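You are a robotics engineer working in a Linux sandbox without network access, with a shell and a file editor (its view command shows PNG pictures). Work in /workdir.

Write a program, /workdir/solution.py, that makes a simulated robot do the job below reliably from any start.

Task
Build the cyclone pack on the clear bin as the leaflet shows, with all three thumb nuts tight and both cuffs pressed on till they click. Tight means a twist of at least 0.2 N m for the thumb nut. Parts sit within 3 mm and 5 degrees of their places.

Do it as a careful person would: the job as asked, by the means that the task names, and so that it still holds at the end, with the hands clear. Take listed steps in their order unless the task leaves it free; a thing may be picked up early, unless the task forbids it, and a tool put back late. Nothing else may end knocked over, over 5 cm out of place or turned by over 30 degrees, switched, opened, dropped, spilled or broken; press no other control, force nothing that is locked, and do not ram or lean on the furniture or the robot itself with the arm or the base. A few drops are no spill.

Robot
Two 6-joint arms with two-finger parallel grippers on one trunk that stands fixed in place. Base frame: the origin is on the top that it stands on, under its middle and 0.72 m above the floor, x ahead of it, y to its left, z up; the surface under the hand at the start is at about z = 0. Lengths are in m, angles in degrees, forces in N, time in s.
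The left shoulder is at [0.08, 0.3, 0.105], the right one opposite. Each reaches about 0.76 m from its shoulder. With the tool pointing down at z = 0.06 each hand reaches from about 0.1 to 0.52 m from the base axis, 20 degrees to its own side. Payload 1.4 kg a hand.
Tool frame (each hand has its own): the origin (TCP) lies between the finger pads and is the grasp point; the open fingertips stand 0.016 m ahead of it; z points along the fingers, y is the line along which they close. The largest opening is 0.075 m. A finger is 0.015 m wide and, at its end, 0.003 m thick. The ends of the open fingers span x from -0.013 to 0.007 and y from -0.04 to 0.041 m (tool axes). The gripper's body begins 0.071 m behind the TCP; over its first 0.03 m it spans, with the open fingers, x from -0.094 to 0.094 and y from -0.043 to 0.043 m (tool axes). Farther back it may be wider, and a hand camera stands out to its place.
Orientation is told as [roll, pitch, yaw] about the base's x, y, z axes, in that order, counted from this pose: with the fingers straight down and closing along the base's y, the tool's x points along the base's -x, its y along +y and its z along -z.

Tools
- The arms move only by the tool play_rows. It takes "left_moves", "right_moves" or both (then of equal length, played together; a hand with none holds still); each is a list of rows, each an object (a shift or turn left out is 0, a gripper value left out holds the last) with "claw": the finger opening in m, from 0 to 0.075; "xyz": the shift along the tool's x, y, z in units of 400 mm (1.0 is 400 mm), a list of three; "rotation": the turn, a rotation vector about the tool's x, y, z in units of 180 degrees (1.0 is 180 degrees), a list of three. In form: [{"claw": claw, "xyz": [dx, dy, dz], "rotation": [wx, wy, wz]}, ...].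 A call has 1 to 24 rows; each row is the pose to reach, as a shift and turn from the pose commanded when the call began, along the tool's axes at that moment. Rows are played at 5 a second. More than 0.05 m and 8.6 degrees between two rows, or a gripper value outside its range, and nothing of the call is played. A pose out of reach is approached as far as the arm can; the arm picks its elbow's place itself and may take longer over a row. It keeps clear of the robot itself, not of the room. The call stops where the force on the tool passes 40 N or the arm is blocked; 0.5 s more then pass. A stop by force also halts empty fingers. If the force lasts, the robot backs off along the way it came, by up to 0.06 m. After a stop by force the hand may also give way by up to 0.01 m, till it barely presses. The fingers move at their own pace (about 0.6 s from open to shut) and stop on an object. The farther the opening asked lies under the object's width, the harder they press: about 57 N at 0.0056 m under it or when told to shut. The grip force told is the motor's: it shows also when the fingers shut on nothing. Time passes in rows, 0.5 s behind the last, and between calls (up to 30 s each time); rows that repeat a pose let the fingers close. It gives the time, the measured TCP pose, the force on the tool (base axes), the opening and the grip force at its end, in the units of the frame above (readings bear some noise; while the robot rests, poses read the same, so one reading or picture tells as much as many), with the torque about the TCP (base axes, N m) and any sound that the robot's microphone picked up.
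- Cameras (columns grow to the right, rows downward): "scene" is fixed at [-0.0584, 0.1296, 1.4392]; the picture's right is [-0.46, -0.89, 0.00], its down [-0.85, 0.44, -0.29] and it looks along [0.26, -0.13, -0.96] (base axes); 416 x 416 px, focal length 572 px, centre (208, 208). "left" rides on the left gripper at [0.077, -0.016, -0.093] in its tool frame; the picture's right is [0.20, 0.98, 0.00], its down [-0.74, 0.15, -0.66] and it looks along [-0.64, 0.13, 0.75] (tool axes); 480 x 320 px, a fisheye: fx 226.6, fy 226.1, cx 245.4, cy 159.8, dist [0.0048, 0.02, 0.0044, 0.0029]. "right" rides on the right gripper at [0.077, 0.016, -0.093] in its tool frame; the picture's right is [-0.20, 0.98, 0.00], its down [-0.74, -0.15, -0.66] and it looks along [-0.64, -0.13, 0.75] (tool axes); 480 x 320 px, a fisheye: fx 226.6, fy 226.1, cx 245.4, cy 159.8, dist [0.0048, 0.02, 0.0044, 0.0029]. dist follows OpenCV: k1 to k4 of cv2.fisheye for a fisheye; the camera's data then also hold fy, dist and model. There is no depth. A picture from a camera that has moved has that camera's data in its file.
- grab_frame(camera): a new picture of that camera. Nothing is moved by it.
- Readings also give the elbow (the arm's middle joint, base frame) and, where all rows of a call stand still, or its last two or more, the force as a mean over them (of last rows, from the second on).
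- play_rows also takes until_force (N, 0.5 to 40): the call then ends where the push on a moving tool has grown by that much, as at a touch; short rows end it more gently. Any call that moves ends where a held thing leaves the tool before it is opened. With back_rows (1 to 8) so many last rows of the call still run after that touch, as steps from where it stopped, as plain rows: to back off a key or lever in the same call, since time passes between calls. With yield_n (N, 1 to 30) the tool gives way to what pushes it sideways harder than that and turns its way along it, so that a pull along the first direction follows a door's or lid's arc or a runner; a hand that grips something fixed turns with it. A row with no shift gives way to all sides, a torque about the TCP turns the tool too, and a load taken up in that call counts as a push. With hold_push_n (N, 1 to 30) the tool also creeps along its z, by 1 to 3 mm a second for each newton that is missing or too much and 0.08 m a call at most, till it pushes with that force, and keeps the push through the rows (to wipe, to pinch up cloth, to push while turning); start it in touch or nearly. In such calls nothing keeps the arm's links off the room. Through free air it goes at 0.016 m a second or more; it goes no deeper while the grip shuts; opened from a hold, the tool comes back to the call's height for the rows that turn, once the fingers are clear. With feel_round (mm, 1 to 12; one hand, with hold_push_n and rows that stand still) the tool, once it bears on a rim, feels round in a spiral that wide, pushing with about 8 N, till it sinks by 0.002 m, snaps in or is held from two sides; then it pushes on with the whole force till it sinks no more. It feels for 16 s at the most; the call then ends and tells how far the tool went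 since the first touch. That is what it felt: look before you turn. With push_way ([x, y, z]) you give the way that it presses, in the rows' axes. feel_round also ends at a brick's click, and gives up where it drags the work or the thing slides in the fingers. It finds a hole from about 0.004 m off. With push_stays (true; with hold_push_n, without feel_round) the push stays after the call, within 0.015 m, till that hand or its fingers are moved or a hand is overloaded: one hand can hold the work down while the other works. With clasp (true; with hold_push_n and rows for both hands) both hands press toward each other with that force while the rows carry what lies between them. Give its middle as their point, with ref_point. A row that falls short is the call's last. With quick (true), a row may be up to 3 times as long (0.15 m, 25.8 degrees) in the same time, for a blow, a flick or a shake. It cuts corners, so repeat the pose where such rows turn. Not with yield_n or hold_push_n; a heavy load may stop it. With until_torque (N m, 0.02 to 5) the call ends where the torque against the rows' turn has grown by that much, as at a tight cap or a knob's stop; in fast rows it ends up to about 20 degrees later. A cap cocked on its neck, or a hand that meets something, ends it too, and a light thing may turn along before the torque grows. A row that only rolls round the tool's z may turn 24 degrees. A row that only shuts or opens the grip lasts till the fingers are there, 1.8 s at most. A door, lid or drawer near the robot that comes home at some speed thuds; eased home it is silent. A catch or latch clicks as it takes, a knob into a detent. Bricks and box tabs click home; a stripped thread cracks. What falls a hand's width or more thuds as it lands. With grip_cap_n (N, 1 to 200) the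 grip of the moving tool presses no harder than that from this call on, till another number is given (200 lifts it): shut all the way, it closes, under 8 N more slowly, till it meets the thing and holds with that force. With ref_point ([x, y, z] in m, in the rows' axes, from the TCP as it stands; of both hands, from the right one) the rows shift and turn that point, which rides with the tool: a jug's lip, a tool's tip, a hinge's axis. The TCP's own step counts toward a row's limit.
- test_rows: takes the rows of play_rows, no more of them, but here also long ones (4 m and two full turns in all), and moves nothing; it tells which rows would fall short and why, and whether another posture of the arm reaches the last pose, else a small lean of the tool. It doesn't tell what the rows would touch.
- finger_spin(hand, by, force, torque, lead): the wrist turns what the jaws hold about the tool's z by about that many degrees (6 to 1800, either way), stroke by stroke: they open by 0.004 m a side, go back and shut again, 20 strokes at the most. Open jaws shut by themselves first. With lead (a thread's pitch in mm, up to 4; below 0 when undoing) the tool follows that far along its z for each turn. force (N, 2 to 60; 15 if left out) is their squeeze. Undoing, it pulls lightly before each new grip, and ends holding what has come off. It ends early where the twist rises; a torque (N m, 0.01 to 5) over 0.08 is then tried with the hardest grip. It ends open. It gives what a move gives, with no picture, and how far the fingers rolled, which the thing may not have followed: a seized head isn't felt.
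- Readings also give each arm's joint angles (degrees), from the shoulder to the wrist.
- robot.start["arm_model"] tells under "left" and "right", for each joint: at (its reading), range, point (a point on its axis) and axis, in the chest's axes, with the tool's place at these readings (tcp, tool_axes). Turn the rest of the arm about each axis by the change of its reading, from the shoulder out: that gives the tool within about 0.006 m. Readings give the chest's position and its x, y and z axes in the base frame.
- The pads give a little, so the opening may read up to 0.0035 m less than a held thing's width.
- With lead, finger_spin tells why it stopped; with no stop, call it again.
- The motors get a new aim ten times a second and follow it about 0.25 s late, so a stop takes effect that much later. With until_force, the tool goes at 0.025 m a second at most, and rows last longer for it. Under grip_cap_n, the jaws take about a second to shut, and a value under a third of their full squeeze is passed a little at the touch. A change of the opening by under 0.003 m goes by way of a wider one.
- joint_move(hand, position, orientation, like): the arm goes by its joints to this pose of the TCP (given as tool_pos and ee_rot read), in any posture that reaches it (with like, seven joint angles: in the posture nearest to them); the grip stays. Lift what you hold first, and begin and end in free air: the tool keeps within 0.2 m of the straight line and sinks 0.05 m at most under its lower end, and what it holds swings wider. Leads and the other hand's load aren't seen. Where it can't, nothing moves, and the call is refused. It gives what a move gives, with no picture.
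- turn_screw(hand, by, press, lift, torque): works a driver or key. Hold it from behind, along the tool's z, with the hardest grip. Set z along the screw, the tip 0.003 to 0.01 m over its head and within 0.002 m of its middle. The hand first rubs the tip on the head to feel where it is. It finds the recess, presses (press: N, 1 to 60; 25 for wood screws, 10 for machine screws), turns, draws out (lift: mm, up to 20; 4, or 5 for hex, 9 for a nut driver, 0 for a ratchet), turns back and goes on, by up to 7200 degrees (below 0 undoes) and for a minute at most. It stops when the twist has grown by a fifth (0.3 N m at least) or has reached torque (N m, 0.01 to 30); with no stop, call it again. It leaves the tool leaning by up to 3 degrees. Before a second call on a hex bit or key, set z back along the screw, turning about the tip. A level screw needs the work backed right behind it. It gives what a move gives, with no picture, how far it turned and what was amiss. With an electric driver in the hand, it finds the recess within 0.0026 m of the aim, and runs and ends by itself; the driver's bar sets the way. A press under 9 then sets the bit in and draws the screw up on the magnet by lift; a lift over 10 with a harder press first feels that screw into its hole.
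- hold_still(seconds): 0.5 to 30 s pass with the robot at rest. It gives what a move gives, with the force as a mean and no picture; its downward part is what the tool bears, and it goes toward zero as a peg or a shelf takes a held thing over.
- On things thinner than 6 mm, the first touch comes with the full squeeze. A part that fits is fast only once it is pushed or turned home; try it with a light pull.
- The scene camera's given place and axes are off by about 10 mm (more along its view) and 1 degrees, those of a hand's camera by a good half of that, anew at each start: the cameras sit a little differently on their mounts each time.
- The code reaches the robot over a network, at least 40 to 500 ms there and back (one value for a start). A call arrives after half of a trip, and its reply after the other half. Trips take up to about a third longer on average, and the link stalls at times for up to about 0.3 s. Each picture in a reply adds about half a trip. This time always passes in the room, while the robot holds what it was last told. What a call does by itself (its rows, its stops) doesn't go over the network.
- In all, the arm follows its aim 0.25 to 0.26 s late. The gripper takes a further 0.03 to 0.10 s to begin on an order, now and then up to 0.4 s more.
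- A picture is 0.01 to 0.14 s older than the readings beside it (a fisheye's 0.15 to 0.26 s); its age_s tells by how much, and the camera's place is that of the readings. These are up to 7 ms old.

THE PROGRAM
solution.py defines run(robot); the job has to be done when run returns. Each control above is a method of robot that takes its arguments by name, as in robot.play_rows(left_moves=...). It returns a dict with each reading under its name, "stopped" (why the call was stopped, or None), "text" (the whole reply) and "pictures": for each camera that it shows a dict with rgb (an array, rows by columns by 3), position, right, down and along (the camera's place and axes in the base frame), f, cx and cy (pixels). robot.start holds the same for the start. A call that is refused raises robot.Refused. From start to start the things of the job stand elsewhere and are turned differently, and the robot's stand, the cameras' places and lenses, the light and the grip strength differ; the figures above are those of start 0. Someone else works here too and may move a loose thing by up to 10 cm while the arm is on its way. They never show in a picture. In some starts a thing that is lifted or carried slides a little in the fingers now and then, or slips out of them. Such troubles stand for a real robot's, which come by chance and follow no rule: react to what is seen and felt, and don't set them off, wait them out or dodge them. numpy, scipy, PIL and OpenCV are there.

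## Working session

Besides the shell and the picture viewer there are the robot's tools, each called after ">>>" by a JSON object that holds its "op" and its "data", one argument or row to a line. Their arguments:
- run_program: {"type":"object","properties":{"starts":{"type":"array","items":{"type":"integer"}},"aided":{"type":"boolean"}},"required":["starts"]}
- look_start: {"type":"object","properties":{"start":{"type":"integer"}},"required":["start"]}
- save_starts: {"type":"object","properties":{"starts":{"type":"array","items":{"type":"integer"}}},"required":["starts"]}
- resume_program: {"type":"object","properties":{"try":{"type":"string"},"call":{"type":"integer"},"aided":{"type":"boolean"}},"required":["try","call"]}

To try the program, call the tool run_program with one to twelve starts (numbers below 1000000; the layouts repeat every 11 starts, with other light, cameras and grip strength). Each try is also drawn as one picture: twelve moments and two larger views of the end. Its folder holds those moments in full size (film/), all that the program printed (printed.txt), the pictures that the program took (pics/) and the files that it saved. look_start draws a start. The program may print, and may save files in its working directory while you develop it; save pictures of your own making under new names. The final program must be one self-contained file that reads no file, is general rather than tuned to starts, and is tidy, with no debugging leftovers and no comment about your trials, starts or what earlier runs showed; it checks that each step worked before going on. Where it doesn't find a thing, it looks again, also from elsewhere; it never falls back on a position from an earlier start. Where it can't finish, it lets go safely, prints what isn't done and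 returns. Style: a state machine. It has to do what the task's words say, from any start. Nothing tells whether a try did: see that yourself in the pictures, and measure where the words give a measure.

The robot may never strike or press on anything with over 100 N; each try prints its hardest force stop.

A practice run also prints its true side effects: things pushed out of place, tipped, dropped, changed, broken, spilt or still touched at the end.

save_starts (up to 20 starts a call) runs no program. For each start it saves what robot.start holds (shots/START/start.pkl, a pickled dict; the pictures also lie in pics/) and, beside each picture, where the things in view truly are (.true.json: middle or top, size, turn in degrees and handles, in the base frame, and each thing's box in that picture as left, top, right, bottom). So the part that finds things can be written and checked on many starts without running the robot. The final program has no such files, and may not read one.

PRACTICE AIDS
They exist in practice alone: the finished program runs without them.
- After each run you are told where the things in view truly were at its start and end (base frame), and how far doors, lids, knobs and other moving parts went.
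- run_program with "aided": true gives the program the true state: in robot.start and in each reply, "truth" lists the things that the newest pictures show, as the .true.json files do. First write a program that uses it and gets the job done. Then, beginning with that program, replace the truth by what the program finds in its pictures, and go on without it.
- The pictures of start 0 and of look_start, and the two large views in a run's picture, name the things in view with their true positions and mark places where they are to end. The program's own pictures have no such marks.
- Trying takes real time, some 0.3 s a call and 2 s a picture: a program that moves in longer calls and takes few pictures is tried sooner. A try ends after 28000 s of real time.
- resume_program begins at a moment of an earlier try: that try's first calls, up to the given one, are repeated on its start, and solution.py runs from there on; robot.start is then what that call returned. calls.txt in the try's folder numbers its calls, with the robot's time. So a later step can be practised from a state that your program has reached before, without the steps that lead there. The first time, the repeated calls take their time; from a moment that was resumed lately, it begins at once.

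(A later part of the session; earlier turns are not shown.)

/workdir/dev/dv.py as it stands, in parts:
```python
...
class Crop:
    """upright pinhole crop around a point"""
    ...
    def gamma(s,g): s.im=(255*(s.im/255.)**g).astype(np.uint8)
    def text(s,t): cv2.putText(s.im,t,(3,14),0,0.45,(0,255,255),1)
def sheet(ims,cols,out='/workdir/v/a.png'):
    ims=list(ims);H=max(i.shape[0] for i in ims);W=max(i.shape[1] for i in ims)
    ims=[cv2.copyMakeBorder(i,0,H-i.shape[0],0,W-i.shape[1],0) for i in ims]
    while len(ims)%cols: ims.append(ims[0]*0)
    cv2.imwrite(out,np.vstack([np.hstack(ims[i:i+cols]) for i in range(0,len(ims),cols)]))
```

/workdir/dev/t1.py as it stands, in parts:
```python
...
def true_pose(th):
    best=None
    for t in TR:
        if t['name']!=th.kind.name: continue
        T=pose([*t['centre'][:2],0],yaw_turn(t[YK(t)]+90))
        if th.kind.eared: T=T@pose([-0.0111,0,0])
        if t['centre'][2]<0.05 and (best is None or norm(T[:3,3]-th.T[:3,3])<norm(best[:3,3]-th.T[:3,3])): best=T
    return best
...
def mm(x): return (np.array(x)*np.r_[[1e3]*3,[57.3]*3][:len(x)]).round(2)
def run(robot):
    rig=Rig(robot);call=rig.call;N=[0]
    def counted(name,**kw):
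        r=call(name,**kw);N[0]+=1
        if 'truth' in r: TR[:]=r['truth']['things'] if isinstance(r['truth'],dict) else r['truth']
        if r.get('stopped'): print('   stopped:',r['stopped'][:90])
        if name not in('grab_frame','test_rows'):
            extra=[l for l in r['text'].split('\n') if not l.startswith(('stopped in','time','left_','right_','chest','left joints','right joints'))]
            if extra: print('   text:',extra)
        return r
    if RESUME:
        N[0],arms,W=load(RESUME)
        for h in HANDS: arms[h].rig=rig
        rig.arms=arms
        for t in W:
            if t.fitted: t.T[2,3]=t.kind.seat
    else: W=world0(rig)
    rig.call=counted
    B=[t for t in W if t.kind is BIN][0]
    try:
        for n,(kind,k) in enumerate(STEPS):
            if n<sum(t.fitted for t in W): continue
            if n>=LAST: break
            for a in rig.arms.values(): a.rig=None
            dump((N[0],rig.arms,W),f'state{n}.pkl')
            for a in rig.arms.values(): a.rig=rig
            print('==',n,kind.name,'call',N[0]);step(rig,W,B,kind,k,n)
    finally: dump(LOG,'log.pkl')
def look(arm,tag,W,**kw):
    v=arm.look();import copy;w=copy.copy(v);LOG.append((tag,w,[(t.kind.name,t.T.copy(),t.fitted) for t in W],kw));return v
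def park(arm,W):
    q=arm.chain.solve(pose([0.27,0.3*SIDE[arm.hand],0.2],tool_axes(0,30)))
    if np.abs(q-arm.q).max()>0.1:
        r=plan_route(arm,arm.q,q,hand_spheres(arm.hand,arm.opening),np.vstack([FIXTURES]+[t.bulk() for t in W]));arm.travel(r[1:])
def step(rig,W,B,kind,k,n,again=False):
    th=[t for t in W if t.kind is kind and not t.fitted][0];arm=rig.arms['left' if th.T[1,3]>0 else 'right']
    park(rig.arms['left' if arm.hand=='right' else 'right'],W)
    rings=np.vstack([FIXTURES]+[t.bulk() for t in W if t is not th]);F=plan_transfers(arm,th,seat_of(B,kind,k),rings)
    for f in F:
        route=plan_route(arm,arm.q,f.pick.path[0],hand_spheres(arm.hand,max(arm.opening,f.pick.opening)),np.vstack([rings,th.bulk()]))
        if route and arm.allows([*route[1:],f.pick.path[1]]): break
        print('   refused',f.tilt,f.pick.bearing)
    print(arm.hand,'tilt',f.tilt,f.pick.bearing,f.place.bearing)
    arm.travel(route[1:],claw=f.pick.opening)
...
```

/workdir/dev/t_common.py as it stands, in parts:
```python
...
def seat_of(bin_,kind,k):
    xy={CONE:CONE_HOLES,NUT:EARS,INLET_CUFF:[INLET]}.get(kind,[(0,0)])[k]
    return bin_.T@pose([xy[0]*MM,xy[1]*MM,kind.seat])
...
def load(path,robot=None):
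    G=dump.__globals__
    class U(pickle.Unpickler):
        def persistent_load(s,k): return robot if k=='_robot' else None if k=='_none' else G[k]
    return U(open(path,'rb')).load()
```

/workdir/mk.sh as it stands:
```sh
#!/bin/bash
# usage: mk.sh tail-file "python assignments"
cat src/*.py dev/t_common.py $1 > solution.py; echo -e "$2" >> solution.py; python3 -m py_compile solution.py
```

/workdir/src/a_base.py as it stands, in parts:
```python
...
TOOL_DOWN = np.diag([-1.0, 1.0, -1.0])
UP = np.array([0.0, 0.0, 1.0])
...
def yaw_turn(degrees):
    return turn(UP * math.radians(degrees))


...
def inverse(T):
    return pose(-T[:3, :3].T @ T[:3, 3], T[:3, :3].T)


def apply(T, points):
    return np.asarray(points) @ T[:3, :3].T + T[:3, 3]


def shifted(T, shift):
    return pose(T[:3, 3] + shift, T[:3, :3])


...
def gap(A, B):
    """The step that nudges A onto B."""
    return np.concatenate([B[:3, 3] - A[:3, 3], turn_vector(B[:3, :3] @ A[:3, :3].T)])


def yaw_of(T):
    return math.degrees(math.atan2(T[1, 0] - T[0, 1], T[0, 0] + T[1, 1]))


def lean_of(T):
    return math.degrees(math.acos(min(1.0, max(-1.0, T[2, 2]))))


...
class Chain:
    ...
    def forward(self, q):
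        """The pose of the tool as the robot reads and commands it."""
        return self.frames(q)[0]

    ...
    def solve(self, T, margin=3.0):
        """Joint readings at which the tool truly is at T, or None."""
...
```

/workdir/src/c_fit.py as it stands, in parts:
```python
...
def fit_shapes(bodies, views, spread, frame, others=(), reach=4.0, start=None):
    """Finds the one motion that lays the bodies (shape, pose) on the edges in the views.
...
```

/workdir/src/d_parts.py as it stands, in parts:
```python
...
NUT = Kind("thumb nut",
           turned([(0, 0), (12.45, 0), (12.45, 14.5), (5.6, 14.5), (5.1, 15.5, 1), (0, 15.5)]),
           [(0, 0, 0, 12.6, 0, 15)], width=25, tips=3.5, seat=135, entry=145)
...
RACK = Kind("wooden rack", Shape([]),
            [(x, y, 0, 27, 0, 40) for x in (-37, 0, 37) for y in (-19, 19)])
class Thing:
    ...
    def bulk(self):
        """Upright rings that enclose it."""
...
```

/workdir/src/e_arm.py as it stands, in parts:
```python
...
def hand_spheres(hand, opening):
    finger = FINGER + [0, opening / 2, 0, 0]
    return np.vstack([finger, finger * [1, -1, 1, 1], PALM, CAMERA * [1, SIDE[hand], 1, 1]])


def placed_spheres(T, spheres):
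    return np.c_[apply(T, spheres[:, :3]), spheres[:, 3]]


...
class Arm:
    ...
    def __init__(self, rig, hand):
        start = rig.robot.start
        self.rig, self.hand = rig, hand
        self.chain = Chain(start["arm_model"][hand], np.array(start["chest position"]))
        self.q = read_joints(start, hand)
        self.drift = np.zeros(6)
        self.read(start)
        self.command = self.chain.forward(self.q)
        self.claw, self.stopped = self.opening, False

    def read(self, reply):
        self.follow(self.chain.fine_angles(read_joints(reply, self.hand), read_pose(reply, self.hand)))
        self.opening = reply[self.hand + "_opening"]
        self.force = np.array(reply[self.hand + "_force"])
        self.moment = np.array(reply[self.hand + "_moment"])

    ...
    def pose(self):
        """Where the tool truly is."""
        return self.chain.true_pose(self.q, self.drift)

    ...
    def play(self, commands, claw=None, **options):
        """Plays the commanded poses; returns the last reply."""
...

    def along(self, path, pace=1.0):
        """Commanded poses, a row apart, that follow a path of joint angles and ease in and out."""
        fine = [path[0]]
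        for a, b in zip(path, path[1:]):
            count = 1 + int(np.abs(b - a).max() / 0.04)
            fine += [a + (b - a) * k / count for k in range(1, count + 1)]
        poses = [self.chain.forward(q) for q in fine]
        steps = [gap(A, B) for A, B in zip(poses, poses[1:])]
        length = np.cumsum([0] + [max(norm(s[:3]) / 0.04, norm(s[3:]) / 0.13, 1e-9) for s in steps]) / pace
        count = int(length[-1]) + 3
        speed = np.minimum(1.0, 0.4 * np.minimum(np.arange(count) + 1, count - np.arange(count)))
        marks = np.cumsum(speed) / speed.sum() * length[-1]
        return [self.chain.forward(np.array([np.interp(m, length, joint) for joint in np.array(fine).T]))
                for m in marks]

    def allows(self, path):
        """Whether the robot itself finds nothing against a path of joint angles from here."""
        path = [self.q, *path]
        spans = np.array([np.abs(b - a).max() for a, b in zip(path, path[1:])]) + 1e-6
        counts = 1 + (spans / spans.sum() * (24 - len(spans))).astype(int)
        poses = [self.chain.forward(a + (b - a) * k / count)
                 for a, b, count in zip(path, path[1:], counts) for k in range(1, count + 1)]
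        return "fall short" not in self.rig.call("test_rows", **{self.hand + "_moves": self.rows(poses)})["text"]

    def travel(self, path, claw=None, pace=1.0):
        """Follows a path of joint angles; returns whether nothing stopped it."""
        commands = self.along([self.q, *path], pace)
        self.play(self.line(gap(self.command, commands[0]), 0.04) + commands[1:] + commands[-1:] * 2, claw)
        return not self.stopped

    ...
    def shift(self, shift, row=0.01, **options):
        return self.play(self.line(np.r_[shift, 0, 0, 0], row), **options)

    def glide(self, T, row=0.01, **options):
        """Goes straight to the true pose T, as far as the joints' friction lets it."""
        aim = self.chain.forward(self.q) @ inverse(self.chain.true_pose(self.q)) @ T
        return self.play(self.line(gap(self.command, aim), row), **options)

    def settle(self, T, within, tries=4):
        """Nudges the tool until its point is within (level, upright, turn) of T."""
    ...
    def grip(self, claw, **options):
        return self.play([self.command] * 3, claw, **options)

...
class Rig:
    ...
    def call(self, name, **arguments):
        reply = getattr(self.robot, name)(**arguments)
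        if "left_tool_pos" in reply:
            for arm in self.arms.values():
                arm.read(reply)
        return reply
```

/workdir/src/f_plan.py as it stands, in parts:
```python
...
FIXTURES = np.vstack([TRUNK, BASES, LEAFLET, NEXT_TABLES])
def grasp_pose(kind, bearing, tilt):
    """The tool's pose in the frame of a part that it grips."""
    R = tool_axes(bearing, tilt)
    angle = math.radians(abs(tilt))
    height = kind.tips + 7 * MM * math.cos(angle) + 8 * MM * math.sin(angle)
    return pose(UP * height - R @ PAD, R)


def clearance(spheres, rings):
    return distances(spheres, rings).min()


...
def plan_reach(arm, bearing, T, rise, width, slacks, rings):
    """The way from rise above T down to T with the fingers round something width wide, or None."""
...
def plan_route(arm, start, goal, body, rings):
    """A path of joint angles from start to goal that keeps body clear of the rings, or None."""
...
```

>>> {"op": "resume_program", "data": {
  "try": "013_start0",
  "call": 252,
  "aided": true
}}

```text
start 0: the program ran to its end; ended at 569 s after 143 calls; force stops 0; side effects: none; picture: runs/014_start0/film.png
truly, at the start (base frame, m): red dust tube middle [0.243, 0.09, 0.039], turned -56.0 degrees; mesh shroud middle [0.147, 0.116, 0.026], turned 93.0 degrees; black cone carrier middle [0.256, 0.241, 0.022], turned -174.0 degrees; purple cone middle [0.373, -0.118, 0.022], turned 17.0 degrees; purple cone middle [0.137, -0.222, 0.022], turned 64.0 degrees; purple cone middle [0.243, -0.34, 0.022], turned 123.0 degrees; purple cone middle [0.189, -0.209, 0.022], turned 9.0 degrees; purple cone middle [0.237, -0.285, 0.022], turned 178.0 degrees; purple cone middle [0.487, -0.354, 0.022], turned -19.0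 degrees; orange gasket middle [0.476, 0.255, 0.008], turned -90.0 degrees; grey vortex plate middle [0.416, -0.245, 0.018], turned -90.0 degrees; white pleated filter middle [0.15, -0.078, 0.016], turned 153.0 degrees; blue foam sleeve middle [0.131, 0.013, 0.016], turned 73.0 degrees; purple filter lid middle [0.571, -0.216, 0.03], turned 86.0 degrees; thumb nut middle [0.334, 0.092, 0.008], turned 107.0 degrees; thumb nut middle [0.53, -0.003, 0.008], turned -124.0 degrees
truly, at the end (base frame, m): black cone carrier middle [0.364, -0.01, 0.126], turned 150.0 degrees; purple cone middle [0.336, 0.018, 0.101], turned -161.0 degrees; orange gasket middle [0.381, -0.001, 0.131], turned -90.0 degrees; grey vortex plate middle [0.381, -0.001, 0.133], turned -90.0 degrees; white pleated filter middle [0.37, -0.001, 0.147], turned 123.0 degrees; blue foam sleeve middle [0.369, -0.001, 0.147], turned 102.0 degrees; purple filter lid middle [0.364, -0.01, 0.161], turned 150.0 degrees; thumb nut middle [0.334, 0.092, 0.008], turned 107.0 degrees; thumb nut middle [0.53, -0.003, 0.008], turned -124.0 degrees; thumb nut middle [0.366, 0.244, 0.008], turned -178.0 degrees; yellow outlet cuff middle [0.186, -0.3, 0.014], turned -89.0 degrees; green inlet cuff middle [0.289, 0.0, 0.08], turned -13.0 degrees; leaflet middle [0.648, 0.105, 0.14], turned -90.0 degrees; orange t-shirt middle [0.115, 0.534, 0.026]; folded grey t-shirt middle [0.395, 0.569, 0.031], turned -89.0 degrees; folded grey t-shirt middle [0.403, 0.574, 0.01], turned -91.0 degrees
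.043
   opened [ 0.62 -0.27 -5.72  0.38 -0.44 -0.15] [ 0.8  0.6 -0.4] [0.   0.   0.01] 0.0509
== 13 blue foam sleeve call 335
left tilt 26 285 315
 pre 0.71 154 [-0.95  0.1   0.33  0.    0.    0.  ] [0.12 0.22 0.19 0.   0.   0.  ]
 at [ 2.86  2.36  4.01 -0.2   0.02  0.51]
 settled False [-0.48 -1.03  0.3   0.08  0.03 -0.1 ]
 grip 0.0548 57.0 [-0.   -1.55  0.55 -0.06 -0.13 -0.13]
  lifted 0.64 114 [ 0.9  -0.2   0.49 -0.08 -0.1   0.  ] [0.26 0.1  0.15 0.21 0.22 0.  ]
  hover 0.6 114 [ 1.09 -0.2   0.23 -0.16 -0.14  0.  ] [0.27 0.1  0.15 0.22 0.22 0.  ]
  pack 0.42 412 [ 0.01 -0.21  1.72  0.13  0.11  0.07] [0.1  0.09 0.18 0.07 0.12 0.08]
  part off [ 0.1   1.47 -3.09  0.11  0.35  0.31]
  settled True [ 0.1  -0.27 -0.08 -0.12 -0.05 -0.09]
  hover 0.56 118 [ 1.45 -0.81  0.3  -0.16 -0.3   0.  ] [0.29 0.12 0.16 0.22 0.22 0.  ]
  pack 0.44 398 [-0.12 -0.82  1.65  0.11  0.04 -0.  ] [0.1  0.09 0.17 0.07 0.12 0.08]
  part off [ 0.13 -0.46  0.07 -0.22 -0.09 -0.03]
   before [ 0.13 -0.46 37.07 -0.22 -0.09 -0.03] [-3.4  3.3 -3.1] [-0.01 -0.02  0.  ] 0.0548
   down [-0.74 -1.06 -0.37 -0.64 -0.52 -0.16] [ 0.8 -1.   4.7] [ 0.11  0.13 -0.03] 0.0548
   opened [-1.4  -0.43 -4.77 -0.32 -0.33 -0.14] [ 1.2 -1.2  1.3] [0.08 0.03 0.03] 0.064
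== 14 purple filter lid call 364
right tilt 26 165 45
 truth [ 0.58207296 -0.2167743   0.        ] 176.0 had [ 0.58191393 -0.21634074 -0.00000023] 175.9344020418241
right tilt 26 165 45
 pre 0.51 224 [-0.23 -0.28  0.22  0.    0.   -0.23] [0.25 0.14 0.21 0.   0.   0.19]
 at [-0.46  0.89 -1.04  0.17  0.25  0.02]
 settled True [-0.08 -0.13  1.19 -0.14 -0.06 -0.01]
 grip 0.0313 57.2 [ 0.12 -0.31  1.27 -0.19 -0.14 -0.04]
  lifted 0.5 196 [ 0.28 -0.76 -0.11 -0.22 -0.19  0.14] [0.23 0.12 0.15 0.13 0.28 0.2 ]
  hover 0.42 198 [ 0.09 -0.41 -0.14 -0.14  0.04  0.09] [0.25 0.14 0.16 0.14 0.29 0.19]
  pack 0.5 72 [ 0.01 -0.6   0.5   0.08  0.11 -0.08] [0.18 0.21 0.41 0.16 0.14 0.15]
  part off [-1.27 -1.11  0.52 -0.27  0.09 -0.11]
  settled False [-0.28  0.36 -2.88 -0.12  0.16  0.02]
  hover 0.42 198 [-0.13 -0.4   0.17 -0.15  0.1  -0.04] [0.25 0.14 0.17 0.14 0.28 0.18]
  pack 0.47 76 [-0.2  -0.31  0.48  0.09  0.09 -0.06] [0.18 0.23 0.39 0.16 0.15 0.15]
  part off [-0.43 -0.25 -2.58 -0.19  0.22 -0.13]
   before [-0.43 -0.25 34.42 -0.19  0.22 -0.13] [1.  0.7 0. ] [-0.02  0.04 -0.03] 0.0313
   down [ 0.06 -0.03  2.18  0.96 -0.94 -0.12] [0.7 1.6 2.5] [-0.17  0.13 -0.03] 0.0313
   opened [-0.13 -0.27 -1.31  0.83 -0.82 -0.1 ] [0.8 0.4 0.7] [0.02 0.01 0.01] 0.0393
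```

```bash
cd /workdir; cut -c1-170 runs/014_start0/printed.txt | head -60; tail -2 runs/014_start0/calls.txt
```

```text
== 10 orange gasket call 252
left tilt 20 315 315
 truth [0.45591521 0.16241907 0.        ] 3.0000000000000004 had [0.46556925 0.25595484 0.00000016] -0.11890863685549569
left tilt 20 315 315
 pre 0.62 272 [ 1.14  0.87  0.29  0.    0.   -0.45] [0.17 0.14 0.18 0.   0.   0.13]
 at [ 1.41  0.14  4.27 -0.02 -0.23  0.15]
 settled True [ 0.17  0.19 -1.03  0.12  0.12  0.02]
 grip 0.0233 57.6 [ 0.45  0.11 -0.86  0.1   0.04  0.02]
  lifted 0.52 235 [-0.   -0.24  0.21 -0.08 -0.23 -0.09] [0.2  0.12 0.18 0.15 0.21 0.17]
  hover 0.53 232 [ 0.12 -0.16  0.83 -0.14 -0.28 -0.02] [0.19 0.11 0.18 0.15 0.23 0.17]
  pack 0.39 341 [ 0.33  0.1   1.26 -0.16  0.1   0.11] [0.1  0.11 0.24 0.08 0.14 0.07]
  part off [ 0.01  1.28 -1.17  0.29  0.09 -0.17]
  settled True [-0.02  0.1  -1.33  0.12  0.03  0.17]
  hover 0.53 234 [ 0.31 -0.28  0.16 -0.13 -0.16 -0.  ] [0.19 0.11 0.18 0.15 0.22 0.17]
  pack 0.39 339 [ 0.07 -0.07  0.86 -0.17  0.09  0.09] [0.1  0.11 0.24 0.08 0.14 0.08]
  part off [ 0.27  0.12 -1.61  0.21  0.12  0.2 ]
   before [ 0.27  0.12 27.39  0.21  0.12  0.2 ] [ 1.3 -1.2  0. ] [-0.01  0.05 -0.04] 0.0233
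   down [ 0.37 -0.88  0.45 -0.36 -0.46  0.1 ] [ 4.  -2.8  4.4] [0.23 0.17 0.03] 0.0233
   opened [ 0.76 -1.23 -0.82 -0.39 -0.5   0.1 ] [0.7 0.1 2.4] [0.06 0.04 0.  ] 0.0309
== 11 grey vortex plate call 280
right tilt 20 285 45
 truth [ 0.4049 -0.245   0.    ] 0.0 had [ 0.40498698 -0.24493342  0.00000004] 111.46840250869394
right tilt 20 45 45
 pre 0.44 253 [ 0.38 -0.14 -0.05  0.    0.   -0.08] [0.17 0.15 0.19 0.   0.   0.16]
 at [ 2.05 -0.69 -2.38 -0.6  -0.42  0.12]
 settled False [-2.36  0.22 -2.09  0.22  0.69 -0.1 ]
 grip 0.0317 57.2 [-2.33  0.2  -2.06  0.21  0.69 -0.12]
  lifted 0.49 215 [ 0.84 -0.27 -0.47  0.14 -0.14 -0.05] [0.15 0.1  0.15 0.15 0.23 0.15]
  hover 0.49 214 [ 0.98 -0.41 -0.07  0.02 -0.17  0.04] [0.15 0.1  0.15 0.14 0.23 0.15]
  pack 0.4 226 [-0.33 -1.07  1.34  0.19 -0.02 -0.  ] [0.08 0.09 0.24 0.07 0.14 0.07]
  part off [ -0.23   0.23 -11.91  -1.3    0.53   0.35]
  settled False [ 0.74 -0.24  1.47  0.02 -0.03  0.01]
  hover 0.49 216 [ 0.72 -0.49 -0.05  0.12 -0.21 -0.12] [0.15 0.1  0.16 0.15 0.23 0.15]
  pack 0.41 190 [-0.78 -0.17  0.46  0.19 -0.01 -0.03] [0.09 0.1  0.23 0.07 0.15 0.08]
  part off [ 1.07 -1.32  2.38  0.12 -0.   -0.14]
   before [ 1.07 -1.32 27.38  0.12 -0.   -0.14] [-1.3 -1.  -1.3] [-0.02 -0.05  0.01] 0.0317
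   stopped: stopped in row 12 (right hand): the force on the tool changed by as much as was asked; the
   down [ 1.12 -1.08  1.63  0.41 -0.24 -0.25] [-1.8 -2.  -1.2] [ 0.01 -0.01  0.03] 0.0317
   opened [ 1.18 -0.84  1.73  0.46 -0.28 -0.24] [-0.9 -0.5 -1.5] [ 0.01 -0.01  0.03] 0.0387
== 12 white pleated filter call 312
right tilt 20 75 45
 pre 0.5 121 [-0.04 -0.05  0.2   0.    0.    0.  ] [0.12 0.21 0.22 0.   0.   0.  ]
 at [ 0.78  1.33  2.81 -0.07 -0.04 -0.32]
 settled True [ 0.45  0.04 -0.65 -0.15 -0.07 -0.17]
 grip 0.043 56.5 [ 0.61  0.27 -1.05 -0.08 -0.14  0.07]
  lifted 0.52 85 [ 0.32 -0.31 -0.03 -0.09 -0.04  0.  ] [0.23 0.1  0.18 0.26 0.32 0.  ]
  hover 0.44 84 [ 0.32 -0.71  0.15 -0.1  -0.13  0.  ] [0.25 0.1  0.2  0.27 0.41 0.  ]
  pack 0.35 340 [ 0.05 -0.48  0.28  0.21 -0.05 -0.13] [0.09 0.09 0.2  0.08 0.13 0.07]
  part off [-1.96  2.56 -0.15 -0.14  0.27  0.32]
  settled True [ 0.16  0.11  0.85  0.21 -0.16  0.03]
  hover 0.47 84 [ 0.2  -0.6  -0.12 -0.09 -0.08  0.  ] [0.25 0.1  0.19 0.26 0.36 0.  ]
  pack 0.36 336 [-0.24 -0.68  0.29  0.21 -0.08 -0.13] [0.09 0.09 0.18 0.08 0.12 0.07]
  part off [ 0.35  0.41  0.59  0.19 -0.08  0.04]
   before [ 0.35  0.41 25.59  0.19 -0.08  0.04] [0.8 2.1 1.1] [ 0.03  0.04 -0.04] 0.043
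   down [ 0.09 -0.1   1.18  0.99 -0.9   0.07] [2.2 2.8 5. ] [-0.11  0.11  0.02] 0.043
   opened [ 0.62 -0.27 -5.72  0.38 -0.44 -0.15] [ 0.8  0.6 -0.4] [0.   0.   0.01] 0.0509
== 13 blue foam sleeve call 335
left tilt 26 285 315
 pre 0.71 154 [-0.95  0.1   0.33  0.    0.    0.  ] [0.12 0.22 0.19 0.   0.   0.  ]
 at [ 2.86  2.36  4.01 -0.2   0.02  0.51]
394 568.2 s play_rows
395 568.6 s grab_frame
```

View /workdir/runs/014_start0/film.png

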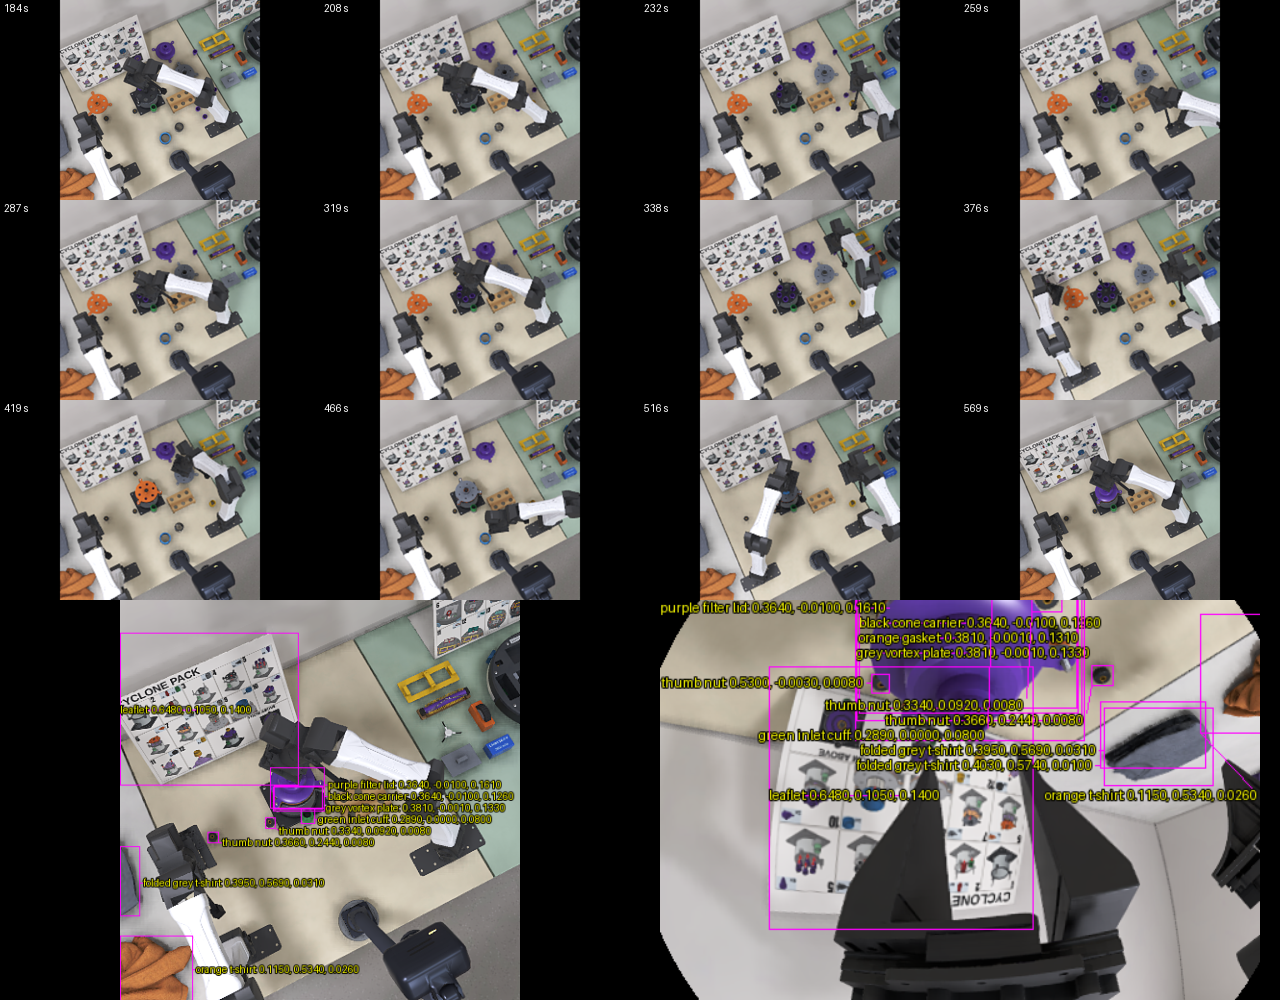

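```bash
cd /workdir; python3 - <<'E'
s=open('dev/t1.py').read()
s=s.replace("            if n>=LAST: break\n","")
s=s.replace("            print('==',n,kind.name","            if n>=LAST: break\n            print('==',n,kind.name")
s=s.replace("    th=[t for t in W if t.kind is kind and not t.fitted][0];arm","    if kind is NUT: return nut(rig,W,B,k,n)\n    th=[t for t in W if t.kind is kind and not t.fitted][0];arm")
s+='''
def swing(arm,centre,tilt,headings):
    return [arm.chain.solve(pose(centre,yaw_turn(h))@grasp_pose(NUT,0,tilt),1.0) for h in headings]
def nut(rig,W,B,k,n):
    kind=NUT;k=NK[k];th=[t for t in W if t.kind is kind and not t.fitted and t.T[1,3]>0.05][0];arm=rig.arms['left']
    park(rig.arms['right'],W)
    rings=np.vstack([FIXTURES]+[t.bulk() for t in W if t is not th]);S=seat_of(B,kind,k)
    picks=[(plan_reach(arm,b,th.T@grasp_pose(kind,b,tilt),0.03,kind.width,(0.008,0.0055,0.004),rings),tilt) for tilt in (TILT,) for b in range(0,360,15)]
    pick,tilt=min([p for p in picks if p[0]],key=lambda p:p[0].cost)
    hs=np.arange(-180,180,4);body=hand_spheres('left',0.036)
    ok=[h for h in hs if all(swing(arm,S[:3,3]+UP*z,tilt,[h])[0] is not None for z in (0,0.02)) and clearance(placed_spheres(pose(S[:3,3],yaw_turn(h))@grasp_pose(NUT,0,tilt),body),rings)>0.003]
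    print('headings',ok);hi,lo=max(ok),min(ok)
    route=plan_route(arm,arm.q,pick.path[0],hand_spheres(arm.hand,max(arm.opening,pick.opening)),np.vstack([rings,th.bulk()]));arm.travel(route[1:],claw=pick.opening)
    v=look(arm,(n,'pre'),W);others=[(t.kind.shape,t.T) for t in W if t is not th and t.kind is not RACK]
    P=true_pose(th);th.T=pose(P[:3,3],th.T[:3,:3])
    fit=fit_shapes([(kind.shape,th.T)],[v],[.003,.003,.0003,0,0,0],th.T,others,6);print(' pre',round(fit.quality,2),fit.count,mm(fit.step),mm(fit.spread));th.T=fit.T@th.T
    T=th.T@grasp_pose(kind,pick.bearing,tilt)
    arm.glide(shifted(T,UP*0.008),0.008);arm.glide(T,0.002);ok=arm.settle(T,(0.0007,0.0008,0.02));print(' settled',ok,mm(gap(T,arm.pose())))
    look(arm,(n,'open'),W)
    arm.grip(0.0);arm.grip(0.0);print(' grip',arm.opening)
    th.T=th.T@pose(R=yaw_turn(pick.bearing));held=inverse(arm.pose())@th.T;c=apply(held,[0,0,0.008]);held[1,3]-=c[1]
    arm.shift(UP*0.03,0.008);frame=pose([0,0,0.008])
    def inhand(tag):
        v=look(arm,(n,tag),W,held=held,frame=frame,kind=kind.name);T=v.tool@held
        fit=fit_shapes([(kind.shape,T)],[v],[.0007,.0003,.0007,.006,.03,0],T@frame,[],4);print(' ',tag,round(fit.quality,2),fit.count,mm(fit.step),mm(fit.spread))
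        return v,inverse(v.tool)@fit.T@T
    v,held2=inhand('lifted')
    body=np.vstack([hand_spheres(arm.hand,kind.width),np.c_[apply(held,kind.skin),np.zeros(len(kind.skin))]])
    arm.travel(plan_route(arm,arm.q,swing(arm,S[:3,3]+UP*0.02,tilt,[hi])[0],body,rings)[1:],pace=0.7)
    seat0=pose(S[:3,3],yaw_turn(hi));up=0.014
    arm.glide(shifted(seat0,UP*up)@inverse(held2),0.004)
    for it in range(2):
        v,held2=inhand('hover')
        pack=[(t.kind.shape,t.T) for t in W if t.fitted or t is B]
        fit=fit_shapes(pack,[v],[.001]*3+[.003]*3,shifted(B.T,UP*0.12),[(kind.shape,v.tool@held2)],4);print('  pack',round(fit.quality,2),fit.count,mm(fit.step),mm(fit.spread))
        seat=fit.T@seat0;H=shifted(seat,UP*up)@inverse(held2);print('  part off',mm(gap(shifted(seat,UP*up),arm.pose()@held2)))
        if it==0: ok=arm.settle(H,(0.0004,0.002,0.01),5);print('  settled',ok,mm(gap(H,arm.pose())))
    def state(tag):
        P=arm.pose()@held2;print('  ',tag,mm(P[:3,3]-seat[:3,3]),'yaw',round(yaw_of(P),1),'lean',round(lean_of(P),1),arm.force,arm.moment,arm.opening);return P[2,3]-seat[2,3]
    state('before');arm.shift(-UP*0.012,0.002);z=state('down')
    look(arm,(n,'on'),W,held=held,frame=frame,kind=kind.name)
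    def sweep(a,b,z,row,**kw):
        hs=np.linspace(a,b,2+int(abs(b-a)/row))[1:]
        cs=[arm.chain.forward(arm.chain.solve(pose(seat[:3,3]+UP*z,yaw_turn(h))@inverse(held2),0.5)) for h in hs]
        return arm.play(cs+cs[-1:],**kw)
    for s in range(STROKES):
        sweep(hi,lo,z-(0.005 if s<2 else 0.002),4 if s<2 else 7.5,until_torque=0.35);stop=arm.stopped;z=state(f'turn{s}')
        if stop and s>1: break
        here=yaw_of(arm.pose()@held2)
        arm.glide(arm.pose(),0.004)
        arm.grip(0.034)
        if s<3 or s%4==0: look(arm,(n,'let go'),W)
        sweep(here,hi,z,7.5);state('   back');
        if s<3 or s%4==0: look(arm,(n,'back'),W)
        arm.grip(0.0)
    look(arm,(n,'seated'),W,held=held,frame=frame,kind=kind.name)
    arm.grip(0.034);th.T=seat0;th.fitted=True
    arm.glide(shifted(arm.pose(),UP*0.02),0.008);look(arm,(n,'after'),W)
NK=[1,0,2];TILT=20;STROKES=40
'''
open('dev/t1.py','w').write(s)
E
./mk.sh dev/t1.py "RESUME='/workdir/runs/014_start0/state14.pkl';LAST=16"
```

```text
(no output)
```

>>> {"op": "resume_program", "data": {
  "try": "014_start0",
  "call": 364,
  "aided": true
}}

```text
start 0: the program crashed; ended at 575 s after 36 calls; force stops 0; side effects: none; picture: runs/015_start0/film.png
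truly, at the start (base frame, m): red dust tube middle [0.243, 0.09, 0.039], turned -56.0 degrees; mesh shroud middle [0.147, 0.116, 0.026], turned 93.0 degrees; black cone carrier middle [0.256, 0.241, 0.022], turned -174.0 degrees; purple cone middle [0.373, -0.118, 0.022], turned 17.0 degrees; purple cone middle [0.137, -0.222, 0.022], turned 64.0 degrees; purple cone middle [0.243, -0.34, 0.022], turned 123.0 degrees; purple cone middle [0.189, -0.209, 0.022], turned 9.0 degrees; purple cone middle [0.237, -0.285, 0.022], turned 178.0 degrees; purple cone middle [0.487, -0.354, 0.022], turned -19.0 degrees; orange gasket middle [0.476, 0.255, 0.008], turned -90.0 degrees; grey vortex plate middle [0.416, -0.245, 0.018], turned -90.0 degrees; white pleated filter middle [0.15, -0.078, 0.016], turned 153.0 degrees; blue foam sleeve middle [0.131, 0.013, 0.016], turned 73.0 degrees; purple filter lid middle [0.571, -0.216, 0.03], turned 86.0 degrees; thumb nut middle [0.334, 0.092, 0.008], turned 107.0 degrees; thumb nut middle [0.53, -0.003, 0.008], turned -124.0 degrees
truly, at the end (base frame, m): red dust tube middle [0.37, -0.001, 0.053], turned -69.0 degrees; mesh shroud middle [0.37, 0.0, 0.066], turned 108.0 degrees; black cone carrier middle [0.365, -0.01, 0.126], turned 150.0 degrees; purple cone middle [0.337, 0.019, 0.101], turned -161.0 degrees; purple cone middle [0.338, -0.019, 0.101], turned 56.0 degrees; purple cone middle [0.371, -0.038, 0.101], turned -139.0 degrees; orange gasket middle [0.382, 0.0, 0.131], turned -90.0 degrees; grey vortex plate middle [0.381, -0.001, 0.133], turned -90.0 degrees; white pleated filter middle [0.369, -0.002, 0.147], turned 123.0 degrees; blue foam sleeve middle [0.369, -0.002, 0.147], turned 101.0 degrees; purple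 filter lid middle [0.365, -0.01, 0.161], turned 150.0 degrees; thumb nut middle [0.334, 0.092, 0.008], turned 107.0 degrees; thumb nut middle [0.53, -0.003, 0.008], turned -124.0 degrees; thumb nut middle [0.366, 0.244, 0.008], turned -178.0 degrees; yellow outlet cuff middle [0.186, -0.3, 0.014], turned -89.0 degrees; green inlet cuff middle [0.289, 0.0, 0.08], turned -13.0 degrees
== 14 purple filter lid call 364
right tilt 26 165 45
 truth [ 0.58207296 -0.2167743   0.        ] 176.0 had [ 0.58191393 -0.21634074 -0.00000023] 175.9344020418241
   refused 26 165
   refused 26 180
   refused 26 150
   refused 26 195
right tilt 26 195 75
   text: ["right hand out of reach, approached as far as the arm can: row 1 (row 1: the arm can't take that pose from this posture; short by 0.018 m and 2.0 degrees)"]
 pre 0.39 229 [-1.73 -1.39 -0.18  0.    0.   -0.17] [0.29 0.16 0.26 0.   0.   0.25]
 at [ 1.87  0.62  0.18 -0.19 -0.37  0.41]
 settled False [ 1.57  0.73  5.78  0.24 -0.52 -0.15]
 grip 0.0313 56.5 [ 1.87  0.46  5.77  0.23 -0.58 -0.13]
  lifted 0.46 206 [-0.96 -0.34  0.68 -0.   -0.25 -0.07] [0.3  0.13 0.17 0.14 0.24 0.2 ]
  hover 0.43 206 [-1.5  -0.29  0.3  -0.03 -0.09 -0.19] [0.26 0.15 0.16 0.15 0.23 0.22]
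  pack 0.71 7 [-0.4  -0.49 -0.05  0.   -0.    0.  ] [0.3  0.39 0.97 0.17 0.17 0.17]
  part off [-1.51 -3.29  0.47 -0.27 -0.91  0.07]
  settled False [ 0.25  0.41 -1.03 -0.01  0.33 -0.14]
  hover 0.4 207 [-1.53 -0.48  0.16 -0.19 -0.1  -0.19] [0.27 0.15 0.17 0.15 0.25 0.22]
  pack 0.68 8 [-0.29 -0.89  0.01  0.    0.    0.  ] [0.32 0.43 0.92 0.17 0.17 0.17]
  part off [ 0.09  0.7  -1.23 -0.04  0.17 -0.14]
   before [ 0.09  0.7  35.77 -0.04  0.17 -0.14] [2.1 2.4 1.3] [ 0.02 -0.01  0.01] 0.0313
   down [ 0.86  0.55  1.45  0.88 -0.66 -0.27] [2.2 0.9 2.8] [-0.14  0.06  0.  ] 0.0313
   opened [-0.01 -0.34 -2.21  0.59 -0.32 -0.3 ] [-1.4 -1.5  0.5] [0.02 0.01 0.01] 0.039
== 15 thumb nut call 399
Traceback (most recent call last):
  File "solution.py", line 1221, in run
    print('==',n,kind.name,'call',N[0]);step(rig,W,B,kind,k,n)
                                        ~~~~^^^^^^^^^^^^^^^^^^
  File "solution.py", line 1230, in step
    if kind is NUT: return nut(rig,W,B,k,n)
                           ~~~^^^^^^^^^^^^^
  File "solution.py", line 1291, in nut
    pick,tilt=min([p for p in picks if p[0]],key=lambda p:p[0].cost)
              ~~~^^^^^^^^^^^^^^^^^^^^^^^^^^^^^^^^^^^^^^^^^^^^^^^^^^^
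ValueError: min() iterable argument is empty
```

```bash
cd /workdir; python3 - <<'E'
s=open('src/e_arm.py').read()
s=s.replace("self.claw, self.stopped = self.opening, False","self.claw, self.stopped, self.in_step = self.opening, False, False")
s=s.replace("""                self.command = self.chain.forward(self.q)
            if self.stopped:""","""                self.command, self.in_step = self.chain.forward(self.q), False
            if self.stopped:""")
s=s.replace('''    def along(self,''','''    def get_in_step(self):
        """Makes the robot's commanded pose a known one again, as it is lost at each stop."""
        if not self.in_step:
            self.command = self.chain.forward(self.q)
            angles = Rotation.from_matrix(self.command[:3, :3] @ TOOL_DOWN).as_euler("xyz", degrees=True)
            self.rig.call("joint_move", hand=self.hand, position=self.command[:3, 3].tolist(),
                          orientation=angles.tolist(), like=np.insert(np.degrees(self.q), 2, 0).tolist())
            self.in_step = True

    def along(self,''')
s=s.replace("""        path = [self.q, *path]
        spans""","""        self.get_in_step()
        path = [self.q, *path]
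        spans""")
s=s.replace("""        commands = self.along([self.q, *path], pace)
""","""        self.get_in_step()
        commands = self.along([self.q, *path], pace)
""")
open('src/e_arm.py','w').write(s)
s=open('dev/t1.py').read()
s=s.replace("and t.T[1,3]>0.05]","and t.T[1,3]>0.2]").replace("arms[h].rig=rig","arms[h].rig=rig;arms[h].in_step=False")
open('dev/t1.py','w').write(s)
E
./mk.sh dev/t1.py "RESUME='/workdir/runs/015_start0/state15.pkl';LAST=16"; tail -1 runs/015_start0/calls.txt
```

```text
400 574.5 s play_rows
```

>>> {"op": "resume_program", "data": {
  "try": "015_start0",
  "call": 399,
  "aided": true
}}

```text
start 0: the program ran to its end; ended at 835 s after 123 calls; force stops 0; side effects: none; picture: runs/016_start0/film.png
truly, at the start (base frame, m): red dust tube middle [0.243, 0.09, 0.039], turned -56.0 degrees; mesh shroud middle [0.147, 0.116, 0.026], turned 93.0 degrees; black cone carrier middle [0.256, 0.241, 0.022], turned -174.0 degrees; purple cone middle [0.373, -0.118, 0.022], turned 17.0 degrees; purple cone middle [0.137, -0.222, 0.022], turned 64.0 degrees; purple cone middle [0.243, -0.34, 0.022], turned 123.0 degrees; purple cone middle [0.189, -0.209, 0.022], turned 9.0 degrees; purple cone middle [0.237, -0.285, 0.022], turned 178.0 degrees; purple cone middle [0.487, -0.354, 0.022], turned -19.0 degrees; orange gasket middle [0.476, 0.255, 0.008], turned -90.0 degrees; grey vortex plate middle [0.416, -0.245, 0.018], turned -90.0 degrees; white pleated filter middle [0.15, -0.078, 0.016], turned 153.0 degrees; blue foam sleeve middle [0.131, 0.013, 0.016], turned 73.0 degrees; purple filter lid middle [0.571, -0.216, 0.03], turned 86.0 degrees; thumb nut middle [0.334, 0.092, 0.008], turned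 107.0 degrees; thumb nut middle [0.53, -0.003, 0.008], turned -124.0 degrees
truly, at the end (base frame, m): red dust tube middle [0.37, -0.001, 0.053], turned -69.0 degrees; mesh shroud middle [0.37, 0.0, 0.066], turned 108.0 degrees; black cone carrier middle [0.365, -0.01, 0.126], turned 150.0 degrees; purple cone middle [0.337, 0.019, 0.101], turned -161.0 degrees; purple cone middle [0.338, -0.019, 0.101], turned 56.0 degrees; purple cone middle [0.371, -0.038, 0.101], turned -139.0 degrees; orange gasket middle [0.382, 0.0, 0.131], turned -90.0 degrees; grey vortex plate middle [0.381, -0.001, 0.133], turned -90.0 degrees; purple filter lid middle [0.365, -0.01, 0.161], turned 150.0 degrees; thumb nut middle [0.334, 0.092, 0.008], turned 107.0 degrees; thumb nut middle [0.53, -0.003, 0.008], turned -124.0 degrees; thumb nut middle [0.335, 0.061, 0.144], turned 172.0 degrees; yellow outlet cuff middle [0.186, -0.3, 0.014], turned -89.0 degrees; green inlet cuff middle [0.289, 0.0, 0.08], turned -13.0 degrees; grey battery cover middle [0.258, -0.457, 0.011], turned -90.0 degrees; white side brush middle [0.353, -0.467, 0.007], turned -90.0 degrees
 0.4 [-1.8  1.5  0. ] [-0.12  0.06  0.05] 0.0244
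      back [0.04 1.07 3.47] yaw 27.8 lean 0.3 [-3.3  3.5 -2.5] [ 0.03  0.03 -0.04] 0.0345
   turn4 [ 0.2  -0.36  3.04] yaw -107.3 lean 0.5 [-0.8  0.   0.2] [0.06 0.16 0.07] 0.0245
      back [-0.54 -0.02  4.14] yaw 27.9 lean 0.5 [-2.2  2.6 -2.8] [ 0.01 -0.03  0.  ] 0.0344
   turn5 [0.98 0.71 3.81] yaw -107.0 lean 0.4 [-3.5  2.  -0.4] [0.01 0.04 0.05] 0.0245
      back [0.71 0.75 4.16] yaw 27.7 lean 0.3 [-0.1  1.1 -1.8] [0.   0.01 0.  ] 0.0345
   turn6 [-0.02 -0.69  3.78] yaw -107.3 lean 0.5 [-0.9  0.4 -0.7] [0.11 0.2  0.01] 0.0245
      back [0.58 1.09 3.91] yaw 27.9 lean 0.5 [-3.4  2.8 -3. ] [-0.03  0.   -0.01] 0.0343
   turn7 [-0.07 -0.74  3.7 ] yaw -107.7 lean 0.4 [-0.4  1.3 -0.2] [-0.1  -0.05  0.03] 0.0243
      back [1.31 1.77 5.13] yaw 28.1 lean 0.4 [-1.4  1.8 -1.2] [ 0.   -0.01 -0.02] 0.0344
   turn8 [ 0.11 -1.85  4.4 ] yaw -107.4 lean 0.9 [-0.4  1.1  0.4] [0.1  0.34 0.04] 0.0244
      back [0.68 1.35 4.51] yaw 27.9 lean 0.4 [ 0.   1.6 -0.8] [-0.01 -0.01 -0.01] 0.0342
   turn9 [-0.01 -1.24  4.2 ] yaw -107.5 lean 0.5 [ 1.3 -0.8  2. ] [0.08 0.32 0.03] 0.0242
      back [ 0.17 -0.06  4.51] yaw 27.8 lean 0.6 [-3.4  3.8 -3.4] [ 0.   -0.02 -0.01] 0.0346
   turn10 [ 0.44 -0.23  3.76] yaw -107.2 lean 0.4 [-1.6  0.7 -0.3] [0.07 0.28 0.07] 0.0245
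      back [0.1  1.54 4.56] yaw 27.7 lean 0.2 [-0.1  1.5 -1.5] [-0.01  0.01 -0.03] 0.0344
   turn11 [-0.39 -1.38  4.47] yaw -107.3 lean 0.5 [ 3.6 -0.6  3.6] [0.   0.39 0.06] 0.0242
      back [0.99 0.22 4.74] yaw 28.0 lean 0.4 [-1.8  3.5 -1.9] [-0.03  0.   -0.05] 0.034
   turn12 [ 0.18 -0.89  4.19] yaw -107.3 lean 0.6 [ 0.  -1.1 -0.4] [0.07 0.25 0.08] 0.0246
      back [1.14 0.71 4.76] yaw 27.9 lean 0.4 [-1.1  1.   0. ] [ 0.01 -0.03 -0.02] 0.0342
   turn13 [-0.05 -0.91  4.56] yaw -107.0 lean 0.6 [2.2 0.1 2.5] [0.21 0.44 0.07] 0.0243
      back [0.18 1.45 5.64] yaw 27.7 lean 0.4 [-1.4  1.6 -0.7] [-0.01  0.   -0.03] 0.0343
   turn14 [-0.49 -1.3   4.92] yaw -107.9 lean 0.5 [-3.5  3.4 -0.4] [-0.17  0.09 -0.01] 0.0242
      back [0.77 1.58 5.73] yaw 28.1 lean 0.3 [-1.8  1.5 -1.9] [0.01 0.02 0.03] 0.0342
   turn15 [ 0.19 -0.55  5.29] yaw -107.5 lean 0.5 [-3.2  1.4  0.5] [-0.16 -0.3   0.09] 0.0242
      back [0.04 0.75 7.05] yaw 27.9 lean 0.6 [-1.3  1.7 -1.4] [-0.01  0.01  0.01] 0.0343
   stopped: stopped in row 7 (left hand): the torque grew by the amount asked; the commanded pose is n
   turn16 [0.55 0.75 7.02] yaw -11.8 lean 0.4 [ 0.7 -0.4 -0.8] [ 0.18  0.04 -0.22] 0.0244
```

```bash
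cd /workdir; cut -c1-170 runs/016_start0/printed.txt | head -28; sed -n '400,440p' runs/016_start0/calls.txt | tr '\n' ';'; cat > dev/lv.py <<'E'
from dv import *
exec(open('/workdir/dev/t_common.py').read())
L=load(f'runs/{sys.argv[1]}/log.pkl');print([(i,l[0]) for i,l in enumerate(L)])
c=eval(sys.argv[2]);ims=[]
for i in eval(sys.argv[3]):
    tag,v,W,kw=L[i];cr=Crop(v,c,float(sys.argv[4]),300);cr.gamma(0.7);cr.text(str(tag));ims.append(cr.im)
sheet(ims,4)
E
python3 dev/lv.py 016_start0 "[0.335,0.061,0.145]" "range(3,19)" 0.03
```

```text
== 15 thumb nut call 399
headings [np.int64(-108), np.int64(-104), np.int64(-100), np.int64(-96), np.int64(-92), np.int64(-88), np.int64(-84), np.int64(-80), np.int64(-76), np.int64(-72), np.int6
 pre 0.56 53 [2.25 1.99 0.07 0.   0.   0.  ] [0.37 0.13 0.28 0.   0.   0.  ]
 settled True [ 0.37 -0.59  0.02 -0.04  0.05 -0.24]
 grip 0.0244
  lifted 0.54 31 [ 0.19 -0.12  0.25  0.04 -1.43  0.  ] [0.58 0.17 0.34 0.33 0.9  0.  ]
  hover 0.5 33 [ 0.12 -0.08  0.01  0.03 -1.32  0.  ] [0.58 0.17 0.34 0.34 0.92 0.  ]
  pack 0.33 576 [0.14 0.04 2.17 0.12 0.08 0.07] [0.1  0.07 0.14 0.07 0.11 0.09]
  part off [-1.13 -1.15  0.34  0.09 -0.45 -0.1 ]
  settled False [ 0.81  0.18  0.48 -0.02 -0.    0.01]
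  hover 0.51 33 [ 0.02 -0.03 -0.1   0.03 -1.29  0.  ] [0.57 0.17 0.34 0.33 0.91 0.  ]
  pack 0.34 560 [-0.5  -0.27  1.67  0.15  0.02  0.09] [0.1  0.07 0.14 0.07 0.11 0.09]
  part off [ 1.37  0.49  0.87 -0.07  0.08 -0.01]
   before [ 1.37  0.49 14.87] yaw 28.1 lean 0.1 [-1.5  1.8 -0.4] [ 0.04  0.   -0.04] 0.0244
   down [0.87 1.07 5.18] yaw 28.2 lean 0.1 [ 1.9 -3.3  5.4] [ 0.28  0.24 -0.05] 0.0244
   turn0 [-0.17 -1.39  4.6 ] yaw -107.3 lean 0.8 [-0.4  0.1  0.8] [0.05 0.31 0.01] 0.0244
      back [0.48 0.8  4.32] yaw 27.8 lean 0.5 [-2.9  3.  -2. ] [-0.01 -0.03 -0.01] 0.034
   turn1 [0.76 0.2  3.85] yaw -107.5 lean 0.9 [ 3.3 -1.4  2.4] [-0.06 -0.12  0.06] 0.0243
      back [0.49 1.09 4.71] yaw 27.9 lean 0.3 [-0.1 -0.1 -0.4] [-0.01  0.01 -0.04] 0.0341
   turn2 [-0.62 -1.26  3.77] yaw -107.6 lean 0.6 [-2.2  2.2  0.2] [-0.14 -0.02  0.1 ] 0.0244
      back [0.36 1.25 4.41] yaw 27.9 lean 0.3 [-1.6  1.2 -1.4] [-0.01 -0.01 -0.03] 0.0344
   turn3 [-0.22 -1.29  3.64] yaw -107.7 lean 0.4 [-1.8  1.5  0. ] [-0.12  0.06  0.05] 0.0244
      back [0.04 1.07 3.47] yaw 27.8 lean 0.3 [-3.3  3.5 -2.5] [ 0.03  0.03 -0.04] 0.0345
   turn4 [ 0.2  -0.36  3.04] yaw -107.3 lean 0.5 [-0.8  0.   0.2] [0.06 0.16 0.07] 0.0245
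      back [-0.54 -0.02  4.14] yaw 27.9 lean 0.5 [-2.2  2.6 -2.8] [ 0.01 -0.03  0.  ] 0.0344
   turn5 [0.98 0.71 3.81] yaw -107.0 lean 0.4 [-3.5  2.  -0.4] [0.01 0.04 0.05] 0.0245
      back [0.71 0.75 4.16] yaw 27.7 lean 0.3 [-0.1  1.1 -1.8] [0.   0.01 0.  ] 0.0345
   turn6 [-0.02 -0.69  3.78] yaw -107.3 lean 0.5 [-0.9  0.4 -0.7] [0.11 0.2  0.01] 0.0245
400 571.6 s joint_move;401 575.3 s play_rows;402 576.7 s joint_move;403 579.1 s play_rows;404 579.5 s grab_frame;405 580.9 s play_rows;406 582.5 s play_rows;407 583.8 s play_rows;408 584.1 s grab_frame;409 585.7 s play_rows;410 586.9 s play_rows;411 588.4 s play_rows;412 588.7 s grab_frame;413 592.6 s play_rows;414 593.7 s play_rows;415 594.0 s grab_frame;416 595.7 s play_rows;417 597.0 s play_rows;418 598.2 s play_rows;419 599.5 s play_rows;420 600.7 s play_rows;421 601.1 s grab_frame;422 603.6 s play_rows;423 604.0 s grab_frame;424 609.6 s play_rows;425 612.8 s play_rows;426 613.8 s play_rows;427 615.2 s play_rows;428 615.6 s grab_frame;429 620.4 s play_rows;430 620.8 s grab_frame;431 622.3 s play_rows;432 627.8 s play_rows;433 630.9 s play_rows;434 631.9 s play_rows;435 633.3 s play_rows;436 633.7 s grab_frame;437 638.5 s play_rows;438 638.9 s grab_frame;439 640.4 s play_rows;440 645.1 s play_rows;[(0, (15, 'pre')), (1, (15, 'open')), (2, (15, 'lifted')), (3, (15, 'hover')), (4, (15, 'hover')), (5, (15, 'on')), (6, (15, 'let go')), (7, (15, 'back')), (8, (15, 'let go')), (9, (15, 'back')), (10, (15, 'let go')), (11, (15, 'back')), (12, (15, 'let go')), (13, (15, 'back')), (14, (15, 'let go')), (15, (15, 'back')), (16, (15, 'let go')), (17, (15, 'back')), (18, (15, 'seated')), (19, (15, 'after'))]
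```

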